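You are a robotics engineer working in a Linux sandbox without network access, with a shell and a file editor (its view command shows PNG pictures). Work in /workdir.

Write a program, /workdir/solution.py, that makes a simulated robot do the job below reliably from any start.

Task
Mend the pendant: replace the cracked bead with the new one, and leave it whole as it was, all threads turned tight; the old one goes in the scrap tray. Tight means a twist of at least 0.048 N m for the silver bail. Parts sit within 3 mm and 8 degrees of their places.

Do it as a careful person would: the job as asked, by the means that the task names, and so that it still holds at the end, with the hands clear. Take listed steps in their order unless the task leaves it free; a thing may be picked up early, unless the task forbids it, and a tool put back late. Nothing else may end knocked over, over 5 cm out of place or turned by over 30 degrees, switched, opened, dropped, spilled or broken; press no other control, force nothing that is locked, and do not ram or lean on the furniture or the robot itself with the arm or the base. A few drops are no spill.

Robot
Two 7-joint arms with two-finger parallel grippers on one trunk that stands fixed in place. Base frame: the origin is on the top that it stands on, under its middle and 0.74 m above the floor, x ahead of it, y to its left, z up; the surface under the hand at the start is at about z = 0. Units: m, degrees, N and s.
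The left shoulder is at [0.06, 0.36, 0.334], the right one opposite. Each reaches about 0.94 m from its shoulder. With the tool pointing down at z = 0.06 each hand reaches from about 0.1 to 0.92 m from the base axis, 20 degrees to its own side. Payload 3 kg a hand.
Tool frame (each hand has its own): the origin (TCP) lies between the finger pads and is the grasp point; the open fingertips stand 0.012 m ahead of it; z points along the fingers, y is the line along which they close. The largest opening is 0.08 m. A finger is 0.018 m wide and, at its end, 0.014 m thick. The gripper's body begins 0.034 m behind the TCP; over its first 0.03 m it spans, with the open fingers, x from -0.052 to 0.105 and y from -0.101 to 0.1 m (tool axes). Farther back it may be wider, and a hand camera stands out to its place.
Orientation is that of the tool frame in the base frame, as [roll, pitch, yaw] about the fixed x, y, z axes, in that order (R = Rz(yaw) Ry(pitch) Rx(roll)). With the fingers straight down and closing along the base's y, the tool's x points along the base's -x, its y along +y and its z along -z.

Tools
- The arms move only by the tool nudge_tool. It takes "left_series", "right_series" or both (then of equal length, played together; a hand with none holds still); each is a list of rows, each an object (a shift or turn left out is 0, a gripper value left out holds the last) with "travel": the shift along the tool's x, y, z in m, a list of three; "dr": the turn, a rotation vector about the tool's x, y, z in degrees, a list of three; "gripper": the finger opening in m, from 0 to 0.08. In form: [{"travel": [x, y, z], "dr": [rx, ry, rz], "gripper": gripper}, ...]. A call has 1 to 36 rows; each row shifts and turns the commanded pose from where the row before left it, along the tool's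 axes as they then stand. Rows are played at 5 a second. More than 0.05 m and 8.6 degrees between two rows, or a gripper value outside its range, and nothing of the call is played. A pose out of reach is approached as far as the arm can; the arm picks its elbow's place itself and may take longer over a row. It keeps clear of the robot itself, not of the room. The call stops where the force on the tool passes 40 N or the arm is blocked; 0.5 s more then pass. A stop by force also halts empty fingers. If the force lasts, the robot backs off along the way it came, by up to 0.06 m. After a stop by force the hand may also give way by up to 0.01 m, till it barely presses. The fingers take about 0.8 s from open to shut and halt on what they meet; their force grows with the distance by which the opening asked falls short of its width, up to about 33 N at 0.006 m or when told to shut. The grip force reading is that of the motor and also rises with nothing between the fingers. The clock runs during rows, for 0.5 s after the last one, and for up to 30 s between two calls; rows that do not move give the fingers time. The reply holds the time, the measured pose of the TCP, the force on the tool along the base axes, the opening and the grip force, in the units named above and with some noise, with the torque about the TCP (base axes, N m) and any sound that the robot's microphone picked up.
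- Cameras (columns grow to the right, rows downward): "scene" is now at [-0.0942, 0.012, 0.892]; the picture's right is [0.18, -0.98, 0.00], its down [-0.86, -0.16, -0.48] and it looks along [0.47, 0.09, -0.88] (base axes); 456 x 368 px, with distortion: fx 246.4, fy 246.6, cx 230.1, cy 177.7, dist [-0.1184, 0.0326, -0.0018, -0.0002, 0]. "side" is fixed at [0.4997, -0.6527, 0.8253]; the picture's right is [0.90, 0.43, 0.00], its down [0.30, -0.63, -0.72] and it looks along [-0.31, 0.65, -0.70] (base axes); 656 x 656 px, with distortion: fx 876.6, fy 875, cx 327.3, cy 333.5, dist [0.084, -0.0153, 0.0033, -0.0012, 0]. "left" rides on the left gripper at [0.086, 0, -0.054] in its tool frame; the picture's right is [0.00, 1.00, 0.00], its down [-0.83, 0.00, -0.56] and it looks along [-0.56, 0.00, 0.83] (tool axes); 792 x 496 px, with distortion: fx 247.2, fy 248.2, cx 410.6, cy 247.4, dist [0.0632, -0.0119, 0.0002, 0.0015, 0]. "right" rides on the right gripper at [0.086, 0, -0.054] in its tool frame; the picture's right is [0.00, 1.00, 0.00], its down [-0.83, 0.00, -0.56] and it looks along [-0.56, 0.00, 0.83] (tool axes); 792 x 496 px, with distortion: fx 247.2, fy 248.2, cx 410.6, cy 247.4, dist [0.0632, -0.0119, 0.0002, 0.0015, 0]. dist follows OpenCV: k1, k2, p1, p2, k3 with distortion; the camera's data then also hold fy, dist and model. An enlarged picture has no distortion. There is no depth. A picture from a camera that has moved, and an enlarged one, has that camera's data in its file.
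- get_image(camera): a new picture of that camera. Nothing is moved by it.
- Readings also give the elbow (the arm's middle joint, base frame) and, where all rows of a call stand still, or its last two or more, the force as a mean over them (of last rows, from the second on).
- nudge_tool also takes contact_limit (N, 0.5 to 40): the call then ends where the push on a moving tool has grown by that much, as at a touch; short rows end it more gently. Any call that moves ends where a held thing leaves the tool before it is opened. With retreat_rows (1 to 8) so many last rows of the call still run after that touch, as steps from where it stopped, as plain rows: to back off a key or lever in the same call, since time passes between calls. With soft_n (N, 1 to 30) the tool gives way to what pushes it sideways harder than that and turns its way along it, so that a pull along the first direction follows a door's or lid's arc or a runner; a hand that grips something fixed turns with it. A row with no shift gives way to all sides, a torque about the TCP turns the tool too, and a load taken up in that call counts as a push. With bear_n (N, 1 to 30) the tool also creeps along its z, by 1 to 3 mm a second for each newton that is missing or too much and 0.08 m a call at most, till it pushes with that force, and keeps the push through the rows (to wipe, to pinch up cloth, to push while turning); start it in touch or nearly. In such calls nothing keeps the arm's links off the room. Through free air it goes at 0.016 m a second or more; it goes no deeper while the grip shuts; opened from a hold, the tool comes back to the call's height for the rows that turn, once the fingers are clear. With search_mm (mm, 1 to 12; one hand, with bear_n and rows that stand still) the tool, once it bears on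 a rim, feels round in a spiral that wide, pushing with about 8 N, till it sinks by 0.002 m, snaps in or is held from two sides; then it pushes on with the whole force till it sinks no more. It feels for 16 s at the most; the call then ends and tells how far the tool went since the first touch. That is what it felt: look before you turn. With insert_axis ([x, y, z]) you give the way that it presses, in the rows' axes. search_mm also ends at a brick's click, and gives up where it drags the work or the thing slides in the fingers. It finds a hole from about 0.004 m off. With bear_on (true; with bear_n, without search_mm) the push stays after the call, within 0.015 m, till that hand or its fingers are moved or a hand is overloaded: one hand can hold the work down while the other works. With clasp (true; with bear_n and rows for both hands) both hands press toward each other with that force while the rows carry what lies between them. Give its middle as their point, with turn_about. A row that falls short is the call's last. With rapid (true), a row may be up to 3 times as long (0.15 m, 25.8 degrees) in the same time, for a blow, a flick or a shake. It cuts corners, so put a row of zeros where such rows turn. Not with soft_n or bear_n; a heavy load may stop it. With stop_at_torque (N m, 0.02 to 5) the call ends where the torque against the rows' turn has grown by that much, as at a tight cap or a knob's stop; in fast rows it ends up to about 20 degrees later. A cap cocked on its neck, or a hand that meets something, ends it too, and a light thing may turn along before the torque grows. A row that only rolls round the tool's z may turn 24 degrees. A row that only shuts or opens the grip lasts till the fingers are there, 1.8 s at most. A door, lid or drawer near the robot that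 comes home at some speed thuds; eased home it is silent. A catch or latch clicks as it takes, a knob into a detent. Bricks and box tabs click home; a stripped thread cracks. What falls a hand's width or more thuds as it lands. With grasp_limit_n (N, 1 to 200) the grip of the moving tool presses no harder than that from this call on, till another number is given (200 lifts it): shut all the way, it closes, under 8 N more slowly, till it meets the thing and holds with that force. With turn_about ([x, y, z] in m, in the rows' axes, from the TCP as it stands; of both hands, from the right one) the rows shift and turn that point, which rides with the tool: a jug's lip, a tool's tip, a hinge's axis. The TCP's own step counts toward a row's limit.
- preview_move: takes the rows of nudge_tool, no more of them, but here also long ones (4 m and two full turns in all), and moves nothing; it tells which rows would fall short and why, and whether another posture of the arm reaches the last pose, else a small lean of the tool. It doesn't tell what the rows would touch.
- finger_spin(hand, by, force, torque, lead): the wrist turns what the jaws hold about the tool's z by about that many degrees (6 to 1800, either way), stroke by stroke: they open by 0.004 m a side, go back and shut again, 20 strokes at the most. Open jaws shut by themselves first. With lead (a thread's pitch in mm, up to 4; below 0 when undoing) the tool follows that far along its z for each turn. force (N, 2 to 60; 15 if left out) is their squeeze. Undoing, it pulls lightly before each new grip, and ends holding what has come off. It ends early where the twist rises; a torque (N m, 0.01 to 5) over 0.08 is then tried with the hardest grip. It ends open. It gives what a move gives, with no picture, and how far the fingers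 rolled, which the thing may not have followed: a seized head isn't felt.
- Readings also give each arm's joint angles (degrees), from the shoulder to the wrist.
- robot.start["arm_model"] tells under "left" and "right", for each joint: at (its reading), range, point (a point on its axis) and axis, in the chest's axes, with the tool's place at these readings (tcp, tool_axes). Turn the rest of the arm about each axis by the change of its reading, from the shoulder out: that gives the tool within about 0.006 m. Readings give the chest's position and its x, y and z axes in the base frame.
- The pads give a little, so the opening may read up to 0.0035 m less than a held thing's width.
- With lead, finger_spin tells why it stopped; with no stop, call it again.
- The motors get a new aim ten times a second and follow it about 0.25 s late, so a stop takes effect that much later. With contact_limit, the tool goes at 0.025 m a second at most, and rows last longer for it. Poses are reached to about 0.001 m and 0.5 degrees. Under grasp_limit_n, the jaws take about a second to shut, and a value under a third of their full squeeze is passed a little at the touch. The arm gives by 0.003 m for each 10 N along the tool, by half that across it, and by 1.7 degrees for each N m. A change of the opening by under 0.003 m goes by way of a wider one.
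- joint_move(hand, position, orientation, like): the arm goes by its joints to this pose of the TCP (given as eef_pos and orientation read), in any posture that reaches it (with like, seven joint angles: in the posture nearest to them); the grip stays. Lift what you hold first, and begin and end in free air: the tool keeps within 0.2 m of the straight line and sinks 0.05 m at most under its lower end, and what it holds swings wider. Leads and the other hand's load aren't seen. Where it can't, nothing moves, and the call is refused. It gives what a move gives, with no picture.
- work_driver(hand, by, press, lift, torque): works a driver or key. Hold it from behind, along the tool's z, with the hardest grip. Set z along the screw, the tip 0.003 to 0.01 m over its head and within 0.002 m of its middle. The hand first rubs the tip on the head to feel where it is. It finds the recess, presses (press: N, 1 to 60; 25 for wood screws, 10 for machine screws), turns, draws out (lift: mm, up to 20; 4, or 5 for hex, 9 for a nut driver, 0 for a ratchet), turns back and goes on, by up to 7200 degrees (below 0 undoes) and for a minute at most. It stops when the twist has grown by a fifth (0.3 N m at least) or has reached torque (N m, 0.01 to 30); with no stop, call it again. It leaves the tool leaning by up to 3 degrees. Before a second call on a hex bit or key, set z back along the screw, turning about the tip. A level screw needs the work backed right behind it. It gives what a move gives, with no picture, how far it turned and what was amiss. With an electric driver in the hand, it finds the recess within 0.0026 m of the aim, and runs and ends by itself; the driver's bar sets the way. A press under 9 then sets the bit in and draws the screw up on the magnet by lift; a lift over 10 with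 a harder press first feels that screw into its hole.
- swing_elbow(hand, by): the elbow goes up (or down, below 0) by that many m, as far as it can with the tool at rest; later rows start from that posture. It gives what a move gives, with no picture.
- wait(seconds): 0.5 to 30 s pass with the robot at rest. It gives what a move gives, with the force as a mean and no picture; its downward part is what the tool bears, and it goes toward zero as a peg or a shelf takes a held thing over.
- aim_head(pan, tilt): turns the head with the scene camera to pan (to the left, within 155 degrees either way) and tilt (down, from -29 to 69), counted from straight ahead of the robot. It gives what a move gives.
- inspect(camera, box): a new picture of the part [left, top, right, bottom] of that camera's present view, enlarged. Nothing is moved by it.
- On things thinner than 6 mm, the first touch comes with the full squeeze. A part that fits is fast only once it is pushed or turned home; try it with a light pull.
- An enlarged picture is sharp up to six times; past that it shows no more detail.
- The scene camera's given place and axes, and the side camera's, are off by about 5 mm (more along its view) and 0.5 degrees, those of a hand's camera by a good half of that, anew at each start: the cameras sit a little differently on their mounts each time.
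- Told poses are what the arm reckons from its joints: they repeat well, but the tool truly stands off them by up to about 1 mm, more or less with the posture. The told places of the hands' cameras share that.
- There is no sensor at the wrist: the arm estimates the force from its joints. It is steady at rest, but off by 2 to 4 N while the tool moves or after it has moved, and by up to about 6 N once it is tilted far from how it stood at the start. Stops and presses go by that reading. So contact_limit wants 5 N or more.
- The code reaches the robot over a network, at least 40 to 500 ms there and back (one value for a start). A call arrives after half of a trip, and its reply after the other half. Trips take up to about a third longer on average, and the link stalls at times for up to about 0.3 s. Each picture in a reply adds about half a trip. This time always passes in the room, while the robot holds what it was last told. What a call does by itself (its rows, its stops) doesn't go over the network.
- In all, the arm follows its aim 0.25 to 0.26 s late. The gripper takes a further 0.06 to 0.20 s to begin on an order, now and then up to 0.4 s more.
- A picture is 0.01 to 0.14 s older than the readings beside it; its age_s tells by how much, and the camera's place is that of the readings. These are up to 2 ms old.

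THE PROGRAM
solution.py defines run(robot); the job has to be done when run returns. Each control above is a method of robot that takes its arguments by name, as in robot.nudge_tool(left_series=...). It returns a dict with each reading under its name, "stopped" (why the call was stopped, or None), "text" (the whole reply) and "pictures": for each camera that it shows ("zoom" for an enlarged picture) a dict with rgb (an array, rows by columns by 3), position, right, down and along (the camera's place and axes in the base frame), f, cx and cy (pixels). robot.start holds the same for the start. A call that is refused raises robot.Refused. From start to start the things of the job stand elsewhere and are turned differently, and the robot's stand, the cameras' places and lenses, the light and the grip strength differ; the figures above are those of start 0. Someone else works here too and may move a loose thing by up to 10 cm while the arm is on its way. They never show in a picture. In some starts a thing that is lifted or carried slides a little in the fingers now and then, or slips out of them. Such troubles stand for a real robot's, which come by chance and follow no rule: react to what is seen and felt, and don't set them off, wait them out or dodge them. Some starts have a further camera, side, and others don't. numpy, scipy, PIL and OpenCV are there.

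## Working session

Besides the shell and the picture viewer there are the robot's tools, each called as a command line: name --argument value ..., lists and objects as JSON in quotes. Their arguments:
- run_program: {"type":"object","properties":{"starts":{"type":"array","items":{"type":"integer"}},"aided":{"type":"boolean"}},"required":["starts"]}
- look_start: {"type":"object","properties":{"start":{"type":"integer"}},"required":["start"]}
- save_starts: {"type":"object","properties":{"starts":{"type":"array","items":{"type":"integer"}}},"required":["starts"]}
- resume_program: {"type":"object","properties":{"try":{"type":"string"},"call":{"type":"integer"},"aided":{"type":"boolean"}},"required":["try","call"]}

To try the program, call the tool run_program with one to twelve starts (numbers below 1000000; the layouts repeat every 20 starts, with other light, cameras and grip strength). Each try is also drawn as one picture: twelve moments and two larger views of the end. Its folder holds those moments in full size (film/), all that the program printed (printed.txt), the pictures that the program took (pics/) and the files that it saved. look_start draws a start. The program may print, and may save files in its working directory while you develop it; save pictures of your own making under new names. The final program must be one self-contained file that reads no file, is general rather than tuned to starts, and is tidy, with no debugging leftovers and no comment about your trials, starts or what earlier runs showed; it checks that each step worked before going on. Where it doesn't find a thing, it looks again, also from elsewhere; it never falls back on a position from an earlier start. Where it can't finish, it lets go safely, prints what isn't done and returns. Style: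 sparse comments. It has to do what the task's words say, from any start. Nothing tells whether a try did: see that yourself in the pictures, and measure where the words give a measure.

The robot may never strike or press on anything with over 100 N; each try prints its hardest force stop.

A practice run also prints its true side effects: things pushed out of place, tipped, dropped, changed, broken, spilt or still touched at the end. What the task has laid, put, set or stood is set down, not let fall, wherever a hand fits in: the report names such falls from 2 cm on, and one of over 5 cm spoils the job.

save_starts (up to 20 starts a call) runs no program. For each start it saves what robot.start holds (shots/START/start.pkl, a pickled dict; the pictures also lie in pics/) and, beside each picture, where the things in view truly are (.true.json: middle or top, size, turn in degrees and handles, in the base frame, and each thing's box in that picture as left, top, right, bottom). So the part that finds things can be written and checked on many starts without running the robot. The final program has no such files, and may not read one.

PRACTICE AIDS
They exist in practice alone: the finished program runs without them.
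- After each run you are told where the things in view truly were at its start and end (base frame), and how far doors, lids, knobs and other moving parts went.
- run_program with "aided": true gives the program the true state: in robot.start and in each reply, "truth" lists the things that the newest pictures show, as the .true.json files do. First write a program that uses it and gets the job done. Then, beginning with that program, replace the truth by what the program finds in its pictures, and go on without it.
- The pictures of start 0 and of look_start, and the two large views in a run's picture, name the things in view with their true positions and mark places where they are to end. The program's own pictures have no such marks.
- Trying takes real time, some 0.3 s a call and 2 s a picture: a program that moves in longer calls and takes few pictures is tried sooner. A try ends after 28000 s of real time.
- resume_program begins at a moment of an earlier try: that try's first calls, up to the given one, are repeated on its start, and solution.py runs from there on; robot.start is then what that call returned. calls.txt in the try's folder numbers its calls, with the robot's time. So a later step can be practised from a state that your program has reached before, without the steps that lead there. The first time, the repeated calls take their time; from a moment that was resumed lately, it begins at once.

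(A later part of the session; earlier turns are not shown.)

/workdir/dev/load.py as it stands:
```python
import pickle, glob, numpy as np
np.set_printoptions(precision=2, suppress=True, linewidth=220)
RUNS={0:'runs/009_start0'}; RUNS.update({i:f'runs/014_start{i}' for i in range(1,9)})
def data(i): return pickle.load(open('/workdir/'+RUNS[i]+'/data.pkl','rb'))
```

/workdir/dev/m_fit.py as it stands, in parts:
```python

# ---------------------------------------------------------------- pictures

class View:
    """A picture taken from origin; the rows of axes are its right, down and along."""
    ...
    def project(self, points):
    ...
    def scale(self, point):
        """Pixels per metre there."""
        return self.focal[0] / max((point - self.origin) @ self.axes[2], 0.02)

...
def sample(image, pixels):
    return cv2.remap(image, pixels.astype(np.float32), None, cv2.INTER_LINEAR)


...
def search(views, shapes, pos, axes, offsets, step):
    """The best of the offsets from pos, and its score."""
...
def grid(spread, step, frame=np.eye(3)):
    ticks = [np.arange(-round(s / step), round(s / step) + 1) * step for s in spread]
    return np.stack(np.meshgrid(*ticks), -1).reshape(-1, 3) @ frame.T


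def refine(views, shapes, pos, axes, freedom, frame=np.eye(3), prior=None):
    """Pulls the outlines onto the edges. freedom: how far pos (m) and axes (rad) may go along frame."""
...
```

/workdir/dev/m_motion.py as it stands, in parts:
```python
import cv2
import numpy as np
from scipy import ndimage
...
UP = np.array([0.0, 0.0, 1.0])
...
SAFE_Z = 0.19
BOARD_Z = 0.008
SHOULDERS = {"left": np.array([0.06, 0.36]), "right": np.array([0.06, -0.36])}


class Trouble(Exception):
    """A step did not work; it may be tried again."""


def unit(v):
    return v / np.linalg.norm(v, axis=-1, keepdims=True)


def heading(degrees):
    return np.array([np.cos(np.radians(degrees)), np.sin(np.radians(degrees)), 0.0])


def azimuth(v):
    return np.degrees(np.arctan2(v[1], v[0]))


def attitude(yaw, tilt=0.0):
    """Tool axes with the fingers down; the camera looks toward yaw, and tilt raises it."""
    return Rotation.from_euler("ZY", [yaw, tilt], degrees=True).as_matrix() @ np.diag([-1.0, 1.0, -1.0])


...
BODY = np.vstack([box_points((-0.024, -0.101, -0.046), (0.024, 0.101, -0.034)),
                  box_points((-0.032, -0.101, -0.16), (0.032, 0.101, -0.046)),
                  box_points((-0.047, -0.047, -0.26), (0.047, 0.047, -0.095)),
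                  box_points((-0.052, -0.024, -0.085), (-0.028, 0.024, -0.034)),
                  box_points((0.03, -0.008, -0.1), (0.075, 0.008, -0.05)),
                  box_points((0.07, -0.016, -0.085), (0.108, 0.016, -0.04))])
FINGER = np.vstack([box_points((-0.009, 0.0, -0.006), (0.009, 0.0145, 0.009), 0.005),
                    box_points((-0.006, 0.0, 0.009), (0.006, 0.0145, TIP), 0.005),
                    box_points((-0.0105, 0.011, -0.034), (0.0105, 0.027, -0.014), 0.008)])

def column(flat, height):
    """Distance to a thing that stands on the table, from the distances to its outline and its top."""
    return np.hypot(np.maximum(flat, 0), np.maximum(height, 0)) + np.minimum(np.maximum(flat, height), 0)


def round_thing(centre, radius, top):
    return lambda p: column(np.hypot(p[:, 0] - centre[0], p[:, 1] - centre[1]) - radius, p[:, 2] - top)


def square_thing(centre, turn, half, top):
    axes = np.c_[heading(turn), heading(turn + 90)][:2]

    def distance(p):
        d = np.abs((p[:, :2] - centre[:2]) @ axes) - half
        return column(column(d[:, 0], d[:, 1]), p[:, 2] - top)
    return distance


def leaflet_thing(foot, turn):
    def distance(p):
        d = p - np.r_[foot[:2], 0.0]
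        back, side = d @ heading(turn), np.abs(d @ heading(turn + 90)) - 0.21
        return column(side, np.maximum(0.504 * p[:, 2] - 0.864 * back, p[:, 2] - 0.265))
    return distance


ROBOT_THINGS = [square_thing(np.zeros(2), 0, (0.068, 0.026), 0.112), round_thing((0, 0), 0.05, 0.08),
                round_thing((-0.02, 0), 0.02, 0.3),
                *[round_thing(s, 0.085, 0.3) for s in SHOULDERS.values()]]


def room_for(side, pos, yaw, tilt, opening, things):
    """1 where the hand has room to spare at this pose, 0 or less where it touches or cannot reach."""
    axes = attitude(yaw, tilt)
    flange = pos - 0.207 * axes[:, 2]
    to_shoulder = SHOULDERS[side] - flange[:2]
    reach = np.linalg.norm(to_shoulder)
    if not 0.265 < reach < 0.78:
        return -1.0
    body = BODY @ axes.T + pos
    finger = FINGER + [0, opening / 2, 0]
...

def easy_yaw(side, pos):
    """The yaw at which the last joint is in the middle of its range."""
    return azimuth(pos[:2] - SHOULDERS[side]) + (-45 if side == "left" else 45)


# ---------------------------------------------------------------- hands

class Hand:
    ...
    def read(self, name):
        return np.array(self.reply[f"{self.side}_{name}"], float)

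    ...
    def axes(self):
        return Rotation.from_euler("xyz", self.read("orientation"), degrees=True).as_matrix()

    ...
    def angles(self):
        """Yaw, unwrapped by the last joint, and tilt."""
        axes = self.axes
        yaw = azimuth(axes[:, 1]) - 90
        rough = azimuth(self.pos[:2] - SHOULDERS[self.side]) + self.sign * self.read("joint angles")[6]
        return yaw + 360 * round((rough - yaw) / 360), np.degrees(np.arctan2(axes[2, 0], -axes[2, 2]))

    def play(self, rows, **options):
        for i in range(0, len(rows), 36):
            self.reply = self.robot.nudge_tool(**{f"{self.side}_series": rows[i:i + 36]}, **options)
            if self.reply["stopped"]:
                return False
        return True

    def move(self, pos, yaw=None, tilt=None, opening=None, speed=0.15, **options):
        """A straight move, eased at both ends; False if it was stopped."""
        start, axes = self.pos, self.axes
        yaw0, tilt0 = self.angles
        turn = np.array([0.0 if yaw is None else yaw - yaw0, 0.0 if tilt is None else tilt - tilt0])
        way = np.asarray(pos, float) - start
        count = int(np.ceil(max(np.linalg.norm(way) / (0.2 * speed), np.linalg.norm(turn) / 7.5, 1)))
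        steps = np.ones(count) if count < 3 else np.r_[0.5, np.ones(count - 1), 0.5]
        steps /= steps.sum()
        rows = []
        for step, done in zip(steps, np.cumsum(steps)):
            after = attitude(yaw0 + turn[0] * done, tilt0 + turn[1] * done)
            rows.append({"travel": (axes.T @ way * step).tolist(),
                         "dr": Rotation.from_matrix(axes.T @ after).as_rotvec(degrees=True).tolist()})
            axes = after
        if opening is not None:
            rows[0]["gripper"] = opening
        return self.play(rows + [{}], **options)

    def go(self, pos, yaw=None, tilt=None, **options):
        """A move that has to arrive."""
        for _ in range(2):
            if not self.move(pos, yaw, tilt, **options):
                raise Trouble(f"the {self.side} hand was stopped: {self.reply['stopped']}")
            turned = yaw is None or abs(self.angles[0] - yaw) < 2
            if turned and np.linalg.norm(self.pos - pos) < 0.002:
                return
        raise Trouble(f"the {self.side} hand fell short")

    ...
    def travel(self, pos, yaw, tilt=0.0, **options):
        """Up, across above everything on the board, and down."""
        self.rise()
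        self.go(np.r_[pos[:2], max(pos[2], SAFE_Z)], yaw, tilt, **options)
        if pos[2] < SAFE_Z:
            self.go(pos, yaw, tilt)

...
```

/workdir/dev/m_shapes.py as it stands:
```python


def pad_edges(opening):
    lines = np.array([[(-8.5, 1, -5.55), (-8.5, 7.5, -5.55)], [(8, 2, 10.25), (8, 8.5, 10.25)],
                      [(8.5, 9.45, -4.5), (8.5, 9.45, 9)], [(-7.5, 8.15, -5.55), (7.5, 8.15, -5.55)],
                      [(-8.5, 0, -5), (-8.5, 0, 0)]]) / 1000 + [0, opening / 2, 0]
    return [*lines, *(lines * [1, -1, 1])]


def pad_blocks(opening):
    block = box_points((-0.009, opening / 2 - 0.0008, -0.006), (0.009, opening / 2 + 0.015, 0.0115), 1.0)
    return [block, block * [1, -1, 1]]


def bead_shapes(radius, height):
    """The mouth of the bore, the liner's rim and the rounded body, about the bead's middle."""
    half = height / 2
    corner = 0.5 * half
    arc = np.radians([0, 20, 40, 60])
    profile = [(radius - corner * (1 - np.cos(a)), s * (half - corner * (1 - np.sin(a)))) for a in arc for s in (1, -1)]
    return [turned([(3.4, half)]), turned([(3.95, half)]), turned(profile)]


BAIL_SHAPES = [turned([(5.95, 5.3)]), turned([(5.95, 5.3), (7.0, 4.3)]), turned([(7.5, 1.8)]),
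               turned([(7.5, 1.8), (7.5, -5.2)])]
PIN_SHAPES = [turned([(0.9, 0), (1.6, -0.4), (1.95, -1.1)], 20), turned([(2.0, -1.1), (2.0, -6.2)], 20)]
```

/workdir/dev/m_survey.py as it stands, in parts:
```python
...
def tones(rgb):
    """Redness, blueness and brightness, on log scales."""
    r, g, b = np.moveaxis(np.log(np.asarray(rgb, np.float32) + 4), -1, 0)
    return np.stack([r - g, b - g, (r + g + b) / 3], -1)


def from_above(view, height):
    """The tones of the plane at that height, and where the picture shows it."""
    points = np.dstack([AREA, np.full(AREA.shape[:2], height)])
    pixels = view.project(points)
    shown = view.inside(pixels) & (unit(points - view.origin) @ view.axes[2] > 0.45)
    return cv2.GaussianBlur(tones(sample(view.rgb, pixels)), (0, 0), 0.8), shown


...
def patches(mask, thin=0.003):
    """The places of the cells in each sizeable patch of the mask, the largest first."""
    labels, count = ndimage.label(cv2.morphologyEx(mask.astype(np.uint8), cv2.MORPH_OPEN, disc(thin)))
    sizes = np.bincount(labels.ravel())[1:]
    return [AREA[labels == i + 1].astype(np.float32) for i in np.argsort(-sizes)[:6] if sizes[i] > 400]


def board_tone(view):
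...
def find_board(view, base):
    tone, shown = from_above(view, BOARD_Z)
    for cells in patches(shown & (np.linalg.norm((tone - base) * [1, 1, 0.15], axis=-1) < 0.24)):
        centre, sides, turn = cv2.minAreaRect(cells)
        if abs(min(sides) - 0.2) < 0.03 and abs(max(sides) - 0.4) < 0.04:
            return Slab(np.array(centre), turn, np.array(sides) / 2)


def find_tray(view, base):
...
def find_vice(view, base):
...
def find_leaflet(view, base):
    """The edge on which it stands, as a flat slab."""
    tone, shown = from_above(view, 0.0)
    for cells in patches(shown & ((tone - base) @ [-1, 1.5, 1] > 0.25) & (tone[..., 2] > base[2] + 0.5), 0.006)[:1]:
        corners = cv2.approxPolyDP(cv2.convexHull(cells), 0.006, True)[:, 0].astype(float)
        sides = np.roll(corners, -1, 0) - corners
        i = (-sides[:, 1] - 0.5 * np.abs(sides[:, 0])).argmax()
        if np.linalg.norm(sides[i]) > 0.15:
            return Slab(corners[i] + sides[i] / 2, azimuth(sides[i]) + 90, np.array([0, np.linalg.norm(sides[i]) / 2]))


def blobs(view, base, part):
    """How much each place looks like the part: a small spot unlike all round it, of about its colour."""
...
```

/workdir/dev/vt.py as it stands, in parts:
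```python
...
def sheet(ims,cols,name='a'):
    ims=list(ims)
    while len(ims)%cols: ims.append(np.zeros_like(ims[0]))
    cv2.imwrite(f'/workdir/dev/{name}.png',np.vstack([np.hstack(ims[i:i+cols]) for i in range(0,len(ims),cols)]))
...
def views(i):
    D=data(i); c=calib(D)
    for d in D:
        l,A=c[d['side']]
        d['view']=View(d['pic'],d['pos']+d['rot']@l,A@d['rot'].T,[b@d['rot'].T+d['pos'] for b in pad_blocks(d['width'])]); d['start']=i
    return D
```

```bash
cd /workdir/dev; cat > t11.py <<'E'
from vt import *
from collections import namedtuple
Slab=namedtuple('Slab','centre turn half'); VICE_Z=.023; VICE_RADIUS=.046
exec(open('m_survey.py').read())
ims=[]
for i in range(9):
    D=views(i); v=D[2]['view']; base=board_tone(v); tone,shown=from_above(v,0); t=(tone-base)
    a=(t@[-1,1,0.3]+1)*shown
    ims.append(cv2.applyColorMap(np.clip(a*200,0,255).astype('uint8')[::-1,::-1],cv2.COLORMAP_JET))
sheet(ims,3)
E
python t11.py
```

```text
(no output)
```

View /workdir/dev/a.png

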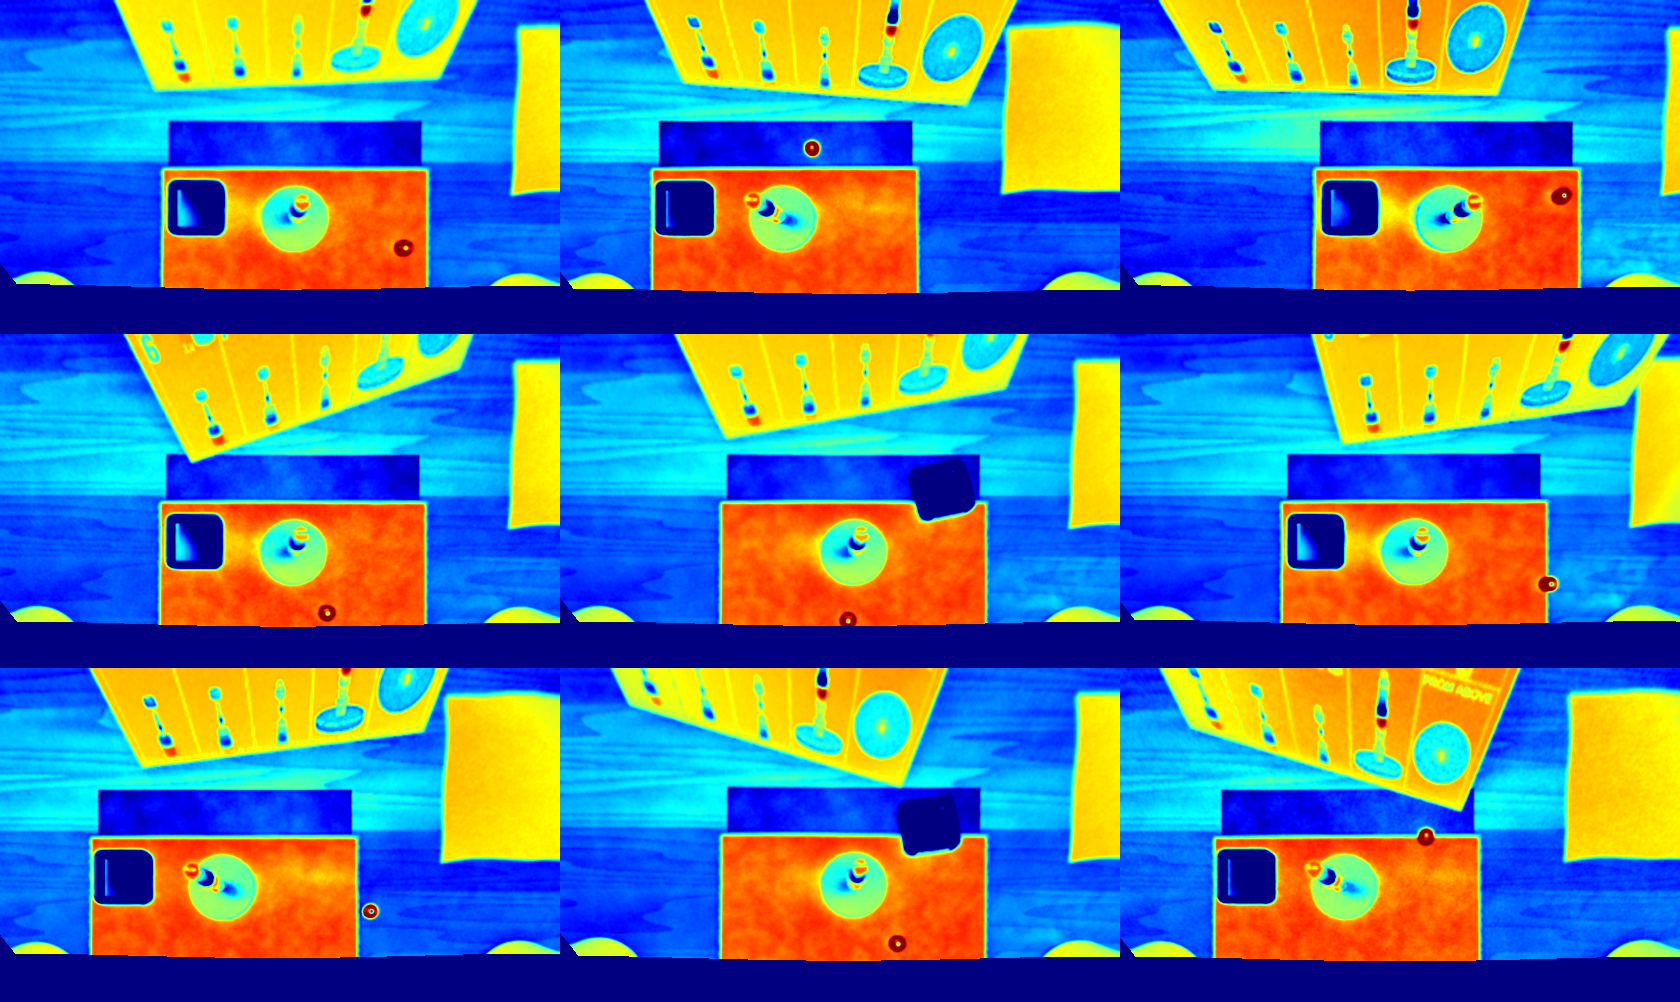

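```bash
cd /workdir/dev; cp m_motion.py old_motion.py
python - <<'E'
s=open('old_motion.py').read()
head=s[:s.index('# ---------------------------------------------------------------- hands')]
head=head.replace('''import cv2
import numpy as np''','''from collections import namedtuple

import cv2
import numpy as np''')
head=head.replace('''BOARD_Z = 0.008
''','''BOARD_Z = 0.008
VICE_Z = 0.023
VICE_RADIUS = 0.046
TRAY_FLOOR = 0.004
PIN_Z = 0.14
GRIP_N = 15
''')
head=head.replace('''

class Trouble(Exception):''','''
Slab = namedtuple("Slab", "centre turn half")
Stance = namedtuple("Stance", "pos yaw tilt")


class Trouble(Exception):''')
a=head.index('def column('); b=head.index('def easy_yaw')
head=head[:a]+'''def column(flat, height):
    """Distance to a thing that stands on the table, from the distances to its outline and its top."""
    return np.hypot(np.maximum(flat, 0), np.maximum(height, 0)) + np.minimum(np.maximum(flat, height), 0)


def outside(slab, points):
    d = np.abs((points[..., :2] - slab.centre) @ np.c_[heading(slab.turn), heading(slab.turn + 90)][:2]) - slab.half
    return column(d[..., 0], d[..., 1])


def apart(points, centre):
    return np.linalg.norm(points[..., :2] - centre[:2], axis=-1)


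def round_thing(centre, radius, top):
    return lambda p: column(apart(p, centre) - radius, p[:, 2] - top)


def square_thing(slab, top):
    return lambda p: column(outside(slab, p), p[:, 2] - top)


def tray_thing(slab):
    return lambda p: column(np.abs(outside(slab, p) + 0.002) - 0.002, p[:, 2] - 0.028)


def leaflet_thing(foot):
    def distance(p):
        d = p - np.r_[foot.centre, 0.0]
        back, side = d @ heading(foot.turn), np.abs(d @ heading(foot.turn + 90)) - foot.half[1]
        return column(side, np.maximum(0.504 * p[:, 2] - 0.864 * back, p[:, 2] - 0.265))
    return distance


ROBOT_THINGS = [square_thing(Slab(np.zeros(2), 0, (0.068, 0.026)), 0.112), round_thing(np.zeros(2), 0.05, 0.08),
                round_thing(np.array([-0.02, 0]), 0.02, 0.3),
                *[round_thing(s, 0.085, 0.3) for s in SHOULDERS.values()]]


def arm_room(side, flange):
    """1 where the arm is at ease, 0 or less too near a shoulder or too far out."""
    own = apart(flange, SHOULDERS[side])
    return min((own - 0.295) / 0.04, (0.78 - own) / 0.04, (apart(flange, SHOULDERS[side] * [1, -1]) - 0.19) / 0.08, 1.0)


def room_for(side, stance, opening, things):
    """1 where the hand has room to spare, 0 or less where it touches or cannot reach."""
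    axes = attitude(stance.yaw, stance.tilt)
    flange = stance.pos - 0.207 * axes[:, 2]
    room = arm_room(side, flange)
    if room <= 0:
        return room
    body = BODY @ axes.T + stance.pos
    finger = FINGER + [0, opening / 2, 0]
    fingers = np.vstack([finger, finger * [1, -1, 1]]) @ axes.T + stance.pos
    wrist = (flange + 0.088 * np.r_[unit(SHOULDERS[side] - flange[:2]), 0.0])[None]
    body_gap = min([body[:, 2].min() - BOARD_Z] + [min(t(body).min(), t(wrist)[0] - 0.06) for t in things])
    finger_gap = min(t(fingers).min() for t in things)
    return min((body_gap - 0.003) / 0.017, (finger_gap - 0.0005) / 0.006, room)


def tip_depth(tilt):
    """How far the fingers reach below the TCP."""
    return -(FINGER @ attitude(0, tilt)[2]).min()


'''+head[b:].rstrip()+'\n'
open('m_motion.py','w').write(head)
E
cat > m_hand.py <<'E'


# ---------------------------------------------------------------- hands

def rows_between(start, end, steps):
    """Rows for a straight move from one stance to another, in these shares."""
    way, turn = end.pos - start.pos, np.subtract(end[1:], start[1:])
    rows, axes = [], attitude(*start[1:])
    for step, done in zip(steps, np.cumsum(steps)):
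        after = attitude(*(start[1:] + turn * done))
        rows.append({"travel": (axes.T @ way * step).tolist(),
                     "dr": Rotation.from_matrix(axes.T @ after).as_rotvec(degrees=True).tolist()})
        axes = after
    return rows


class Hand:
    def __init__(self, robot, side):
        self.robot, self.side, self.reply = robot, side, robot.start
        self.sign = 1 if side == "left" else -1
        self.wide = robot.start["pictures"][side]
        self.lens = np.array([0.086, 0, -0.054])
        self.lens_axes = np.array([self.wide[k] for k in ("right", "down", "along")]) @ self.axes

    def read(self, name):
        return np.array(self.reply[f"{self.side}_{name}"], float)

    @property
    def pos(self):
        return self.read("eef_pos")

    @property
    def axes(self):
        return Rotation.from_euler("xyz", self.read("orientation"), degrees=True).as_matrix()

    @property
    def width(self):
        return float(self.read("width"))

    @property
    def stance(self):
        """The present pose, its yaw unwrapped by the last joint."""
        axes = self.axes
        yaw = azimuth(axes[:, 1]) - 90
        rough = azimuth(self.pos[:2] - SHOULDERS[self.side]) + self.sign * self.read("joint angles")[6]
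        tilt = np.degrees(np.arctan2(axes[2, 0], -axes[2, 2]))
        return Stance(self.pos, yaw + 360 * round((rough - yaw) / 360), tilt)

    def play(self, rows, **options):
        for i in range(0, len(rows), 36):
            self.reply = self.robot.nudge_tool(**{f"{self.side}_series": rows[i:i + 36]}, **options)
            if self.reply["stopped"]:
                return False
        return True

    def move(self, pos, yaw=None, tilt=None, opening=None, speed=0.15, **options):
        """A straight move, eased at both ends; False if it was stopped."""
        start = self.stance
        end = Stance(np.asarray(pos, float), start.yaw if yaw is None else yaw, start.tilt if tilt is None else tilt)
        turn = np.hypot(end.yaw - start.yaw, end.tilt - start.tilt)
        count = int(np.ceil(max(np.linalg.norm(end.pos - start.pos) / (0.2 * speed), turn / 7, 1)))
        steps = np.ones(count) if count < 3 else np.r_[0.5, np.ones(count - 1), 0.5]
        rows = rows_between(start, end, steps / steps.sum())
        # The first row also takes out any lean to the side.
        lean = Rotation.from_matrix(self.axes.T @ attitude(start.yaw, start.tilt))
        if lean.magnitude() < np.radians(1.5):
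            rows[0]["travel"] = lean.apply(rows[0]["travel"]).tolist()
            rows[0]["dr"] = (lean * Rotation.from_rotvec(rows[0]["dr"], degrees=True)).as_rotvec(degrees=True).tolist()
        else:
            rows = [{"dr": (lean.as_rotvec(degrees=True) / 4).tolist()} for _ in range(4)] + rows
        if opening is not None:
            rows[0]["gripper"] = opening
        return self.play(rows + [{}], **options)

    def go(self, pos, yaw=None, tilt=None, **options):
        """A move that has to arrive."""
        for _ in range(2):
            if not self.move(pos, yaw, tilt, **options):
                raise Trouble(f"the {self.side} hand {self.reply['stopped']}")
            if np.linalg.norm(self.pos - pos) < 0.002 and (yaw is None or abs(self.stance.yaw - yaw) < 2):
                return
        raise Trouble(f"the {self.side} hand fell short")

    def lower(self, pos, limit):
        """Down to pos or to a touch; how far above it the hand has stopped."""
        self.move(pos, speed=0.02, contact_limit=limit)
        return self.pos[2] - pos[2]

    def rise(self, height=SAFE_Z, speed=0.15):
        if self.pos[2] < height - 0.003:
            self.go(np.r_[self.pos[:2], height], speed=speed)

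    def lift_elbow(self):
        if self.read("elbow")[2] < 0.56:
            self.reply = self.robot.swing_elbow(hand=self.side, by=0.3)

    def travel(self, pos, yaw, tilt=0.0, opening=None):
        """Up, across above everything on the board, and down."""
        self.rise()
        self.lift_elbow()
        self.go(np.r_[pos[:2], max(pos[2], SAFE_Z)], yaw, tilt, opening=opening)
        self.lift_elbow()
        if pos[2] < SAFE_Z:
            self.go(pos, yaw, tilt)

    def can_reach(self, stance):
        """Whether travel would get there."""
        now = self.stance
        way = [now, *(s._replace(pos=np.r_[s.pos[:2], max(s.pos[2], SAFE_Z)]) for s in (now, stance)), stance]
        rows = [row for a, b, n in zip(way, way[1:], (1, 6, 2)) for row in rows_between(a, b, np.ones(n) / n)]
        return "every row is in reach" in self.robot.preview_move(**{f"{self.side}_series": rows})["text"]

    def go_home(self):
        self.travel(np.array([0.45, 0.42 * self.sign, 0.38]), 0.0)

    def grip(self, opening, force=200):
        self.play([{"gripper": opening}, {}, {}], grasp_limit_n=force)

    def spin(self, **options):
        """Turns what the jaws hold, and tells why that ended."""
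        self.reply = self.robot.finger_spin(hand=self.side, force=GRIP_N, **options)
        return self.reply["text"]

    def view(self, picture, blind=True):
        pos, axes = self.pos, self.axes
        pads = [block @ axes.T + pos for block in pad_blocks(self.width)]
        return View(picture, pos + axes @ self.lens, self.lens_axes @ axes.T, pads if blind else ())

    def look(self, point=None, span=0.0, blind=True):
        """The camera's whole picture, or an enlarged one that spans at least so much round point."""
        if point is None:
            self.reply = self.robot.get_image(camera=self.side)
            return self.view(self.reply["pictures"][self.side])
        wide = self.view(self.wide)
        half = np.array([1.59, 1]) * np.clip(span * wide.scale(point) / 2, 41, 200)
        centre = np.clip(wide.project(point), half, wide.rgb.shape[1::-1] - half)
        self.reply = self.robot.inspect(camera=self.side, box=[int(v) for v in (*(centre - half), *(centre + half))])
        return self.view(self.reply["pictures"]["zoom"], blind)

    def calibrate(self):
        """Finds where the camera sits from how it sees the open fingers."""
        view = self.look(self.pos + 0.003 * self.axes[:, 2], 0.08, blind=False)
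        pads = pad_edges(self.width)
        pos, _ = search([view], pads, self.pos, self.axes, grid((0.007, 0.007, 0.012), 0.0008, view.axes.T), 0.0008)
        pos, _, score = refine([view], pads, pos, self.axes, [0.01] * 3 + [0] * 3)
        if score > 0.6:
            self.lens = self.lens + self.axes.T @ (self.pos - pos)
        return score > 0.6
E
python - <<'E'
s=open('m_survey.py').read()
s=s.replace("return Slab(np.array(centre), turn, np.array(sides) / 2)","return Slab(np.array(centre), turn, np.array(sides) / 2 + 0.006)")
a=s.index('    for cells in patches(shown & ((tone - base) @'); b=s.index('        corners = cv2.approx')
s=s[:a]+"""    paper = shown & ((tone - base) @ [-1, 1, 0.3] > -0.47) & (tone[..., 2] > base[2] + 0.6)
    for cells in patches(ndimage.binary_fill_holes(paper), 0.0015)[:1]:
"""+s[b:]
open('m_survey.py','w').write(s)
s=open('t10.py').read().replace("Slab=namedtuple('Slab','centre turn half'); VICE_Z=.023; VICE_RADIUS=.046\n","")
open('t10.py','w').write(s)
E
python t10.py | grep leaf
```

```text
  leaf Slab(centre=array([ 0.414, -0.025]), turn=np.float64(2.4366491041416793), half=array([0.   , 0.212])) [ 0.411 -0.021  0.133] 2.0
  leaf Slab(centre=array([0.398, 0.023]), turn=np.float64(-4.541034132939515), half=array([0.   , 0.208])) [0.396 0.021 0.133] -5.0
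  leaf Slab(centre=array([0.402, 0.068]), turn=np.float64(-1.2275752183239206), half=array([0.  , 0.21])) [0.399 0.066 0.133] -1.0
  leaf Slab(centre=array([ 0.418, -0.067]), turn=np.float64(19.078692669040862), half=array([0.   , 0.211])) [ 0.415 -0.067  0.133] 19.0
  leaf Slab(centre=array([ 0.42 , -0.038]), turn=np.float64(10.067179107255555), half=array([0.  , 0.21])) [ 0.417 -0.038  0.133] 10.0
  leaf Slab(centre=array([ 0.405, -0.125]), turn=np.float64(8.130102354155966), half=array([0.   , 0.212])) [ 0.4   -0.122  0.133] 8.0
  leaf Slab(centre=array([ 0.417, -0.002]), turn=np.float64(7.201378030772986), half=array([0.   , 0.209])) [ 0.416 -0.007  0.133] 7.0
  leaf Slab(centre=array([0.423, 0.111]), turn=np.float64(-16.936082090835427), half=array([0.   , 0.209])) [0.417 0.112 0.133] -17.0
  leaf Slab(centre=array([0.388, 0.109]), turn=np.float64(-16.979711815421254), half=array([0.   , 0.205])) [0.387 0.111 0.133] -17.0
```

```bash
cd /workdir/dev
python - <<'E'
s=open('m_hand.py').read()
a=s.index('def rows_between'); b=s.index('class Hand')
s=s[:a]+'''def rows_between(start, end, steps, lean=np.zeros(3)):
    """Rows for a straight move from one stance to another, in these shares; a lean to the side is taken out."""
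    def axes_at(done):
        angles = np.multiply(start[1:], 1 - done) + np.multiply(end[1:], done)
        return attitude(*angles) @ Rotation.from_rotvec(lean * (1 - done), degrees=True).as_matrix()

    return [{"travel": (axes_at(done - step).T @ (end.pos - start.pos) * step).tolist(),
             "dr": rotation_vector(axes_at(done - step).T @ axes_at(done)).tolist()}
            for step, done in zip(steps, np.cumsum(steps))]


'''+s[b:]
a=s.index('        turn = np.hypot(end.yaw'); b=s.index('        if opening is not None')
s=s[:a]+'''        lean = rotation_vector(attitude(start.yaw, start.tilt).T @ self.axes)
        turn = np.hypot(end.yaw - start.yaw, end.tilt - start.tilt) + np.linalg.norm(lean)
        count = int(np.ceil(max(np.linalg.norm(end.pos - start.pos) / (0.2 * speed), turn / 7.5, 1)))
        steps = np.ones(count) if count < 3 else np.r_[0.5, np.ones(count - 1), 0.5]
        rows = rows_between(start, end, steps / steps.sum(), lean)
'''+s[b:]
open('m_hand.py','w').write(s)
s=open('m_motion.py').read()
s=s.replace('''def attitude(''','''def rotation_vector(matrix):
    return Rotation.from_matrix(matrix).as_rotvec(degrees=True)


def attitude(''')
open('m_motion.py','w').write(s)
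E
cat > m_job.py <<'E'


# ---------------------------------------------------------------- the parts

class Part:
    """seat: its middle above the pin's top; hold: the TCP above its middle; tone: its colour against the board's."""

    def __init__(self, name, radius, height, seat, hold, tone, shapes=None):
        self.name, self.radius, self.height, self.seat, self.hold, self.tone = name, radius, height, seat, hold, tone
        self.shapes = shapes or bead_shapes(1000 * radius, 1000 * height)
        self.state = "pin"      # or tight, held, loose, tray, lost
        self.pos, self.axes = None, np.eye(3)

    @property
    def upright(self):
        return self.axes[2, 2] > 0.9

    def depth(self, axes):
        """How far it reaches below its middle."""
        return max(-(self.shapes[-1] @ axes[2]).min(), self.height / 2 * axes[2, 2])

    def has_colour(self, view, pos, axes, base):
        pixels = view.project(0.8 * self.shapes[-1] @ axes.T + pos)
        tone = np.median(tones(sample(view.rgb, pixels[None])[0]), 0)
        return np.linalg.norm((tone - base - self.tone) / TONE_SPREAD) < 3


def lying(direction):
    """The axes of a part that lies with its top that way."""
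    return Rotation.from_euler("ZY", [direction, 90], degrees=True).as_matrix()


def fit_level(views, shapes, pos, axes=np.eye(3), spread=0.004, rise=0.0, turn=0.0):
    """Where the shapes are near pos, at its height give or take rise: pos, axes and score."""
    step = max(0.0004, 1.5 / views[0].scale(pos))
    pos, _ = search(views, shapes, pos, axes, grid((spread, spread, rise), step), step)
    return refine(views, shapes, pos, axes, [0.01, 0.01, rise, 0, 0, turn])


# ---------------------------------------------------------------- the bench

class Bench:
    """What stands where, as the hands' cameras have seen it."""

    def __init__(self, robot):
        self.hands = [Hand(robot, side) for side in SHOULDERS]
        self.hand = self.worker = self.hands[0]
        teal = (-0.5, -0.3, 0.35)
        self.bail = Part("bail", 0.0075, 0.012, 0.0, 0.008, (0.15, -0.4, 0.8), BAIL_SHAPES)
        self.beads = [Part("pink bead", 0.007, 0.01, -0.012, 0.009, (0.5, -0.26, 0.45)),
                      Part("black bead", 0.0078, 0.011, -0.0225, 0.0085, (0.2, -0.3, -0.4)),
                      Part("amber bead", 0.009, 0.013, -0.0345, 0.0075, (0.72, -1.1, -0.1))]
        self.cracked = Part("cracked bead", 0.011, 0.016, -0.049, 0.009, teal)
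        self.new = Part("new bead", 0.011, 0.016, -0.049, 0.009, teal)
        self.parts = [self.bail, *self.beads, self.cracked, self.new]
        self.bail.state, self.new.state = "tight", "lost"
        self.base = self.board = self.tray = self.leaflet = self.pin = None
        self.pin_known = False

    @property
    def yaw(self):
        """The hand's yaw for work at the pendant."""
        return -15.0 * self.worker.sign

    def use(self, hand):
        if hand is not self.hand:
            self.hand.go_home()
            self.hand = hand

    def overviews(self):
        """Pictures of the whole table from one place after another."""
        hand = self.hand
        for x, y, yaw in ((0.21, 0.0, 0), (0.27, -0.16, 0), (0.3, 0.1, 0), (0.3, -0.05, -70)):
            hand.travel(np.array([x, y * hand.sign, 0.32]), yaw * hand.sign)
            yield hand.look()

    def survey(self):
        """Maps the table and returns the last picture of it."""
        board = tray = vice = None
        for view in self.overviews():
            if board is None:
                self.base = board_tone(view)
            board, tray = board or find_board(view, self.base), tray or find_tray(view, self.base)
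            vice = find_vice(view, self.base) if vice is None else vice
            self.leaflet = find_leaflet(view, self.base) or self.leaflet
            if board and tray and vice is not None:
                self.board, self.tray = board, tray
                if self.pin is None or apart(vice, self.pin) > 0.005:
                    self.pin, self.pin_known = np.r_[vice[:2], PIN_Z], False
                return view
        raise Trouble("the board, the tray and the vice were not all found")

    def things(self, part, floor):
        """What the hand has to keep clear of while it works on a part that stands at that height."""
        capped = self.bail.state in ("pin", "tight")
        things = [*ROBOT_THINGS, round_thing(self.pin, 0.012, self.pin[2] + 0.018 * capped), tray_thing(self.tray)]
        things += [round_thing(p.pos, p.radius + 0.002, p.pos[2] + 0.017)
                   for p in self.parts if p is not part and p.state in ("loose", "tray")]
        if self.leaflet:
            things.append(leaflet_thing(self.leaflet))
        if floor < VICE_Z - 0.002:
            things.append(round_thing(self.pin, VICE_RADIUS, VICE_Z))
        if floor < 0.002:
            things.append(square_thing(self.board, BOARD_Z))
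        return things

    def floors(self, point):
        """The heights at which a part may stand there."""
        vice, board = apart(point, self.pin) - VICE_RADIUS, outside(self.board, point)
        if outside(self.tray, point) < 0:
            return [TRAY_FLOOR + rise for rise in (0, BOARD_Z / 2, BOARD_Z)]
        return [VICE_Z] * int(vice < 0.004) + [BOARD_Z] * int(vice > 0 and board < 0.006) + [0.0] * int(board > 0.002)

    def measure(self, part, near, spread=0.005):
        """Looks closely at that place; if the part is there, notes how it stands."""
        view = self.hand.look(near, 0.04)
        ray = near - view.origin
        fits = []
        for stands in ([np.eye(3)], [lying(a) for a in range(0, 360, 20)]):
            for axes in stands:
                for floor in {f for reach in (0.9, 1, 1.1) for f in self.floors(view.origin + reach * ray)}:
                    pos = near + ray * (floor + part.depth(axes) - near[2]) / ray[2]
                    if floor in self.floors(pos):
                        fits.append(fit_level([view], part.shapes, pos, axes, spread, turn=0.2 * (len(stands) > 1)))
            if any(score > 0.65 for _, _, score in fits):
                break
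        pos, axes, score = max(fits, key=lambda fit: fit[2], default=(near, np.eye(3), 0))
        if score < 0.45 or not part.has_colour(view, pos, axes, self.base):
            return False
        part.pos, part.axes = pos, axes
        part.state = "tray" if outside(self.tray, pos) < 0 else "loose"
        return True

    def seek(self, part, view):
        """Tries the likeliest spots in a picture of the table."""
        like = blobs(view, self.base, part)
        height = BOARD_Z + part.radius
        known = [p.pos for p in self.parts if p is not part and p.state in ("loose", "tray")]
        for point in known + [np.r_[self.pin[:2], z] for z in np.arange(0.06, 0.16, 0.005)]:
            scale = (view.origin[2] - height) / (view.origin[2] - point[2])
            like[apart(AREA, view.origin + (point - view.origin) * scale) < 0.011 * scale] = 0
        if self.leaflet:
            like[leaflet_thing(self.leaflet)(np.c_[AREA.reshape(-1, 2), np.zeros(like.size)]).reshape(like.shape) < 0] = 0
        for _ in range(5):
            spot = AREA[np.unravel_index(like.argmax(), like.shape)]
            if like.max() < 0.3:
                break
            if self.measure(part, np.r_[spot, height], 0.007):
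                return True
            like[apart(AREA, spot) < 0.012] = 0
        return False

    def find(self, part):
        if not self.seek(part, self.survey()) and not any(self.seek(part, view) for view in self.overviews()):
            raise Trouble(f"the {part.name} was not found")

    def two_views(self, height):
        """The top of the pendant from two sides."""
        self.use(self.worker)
        views = []
        for yaw in (self.yaw - 60 * self.worker.sign, self.yaw):
            self.hand.travel(self.pin + height * UP, yaw) if not views else self.hand.go(self.pin + height * UP, yaw)
            views.append(self.hand.look(self.pin, 0.04))
        return views
E
```

```text
(no output)
```

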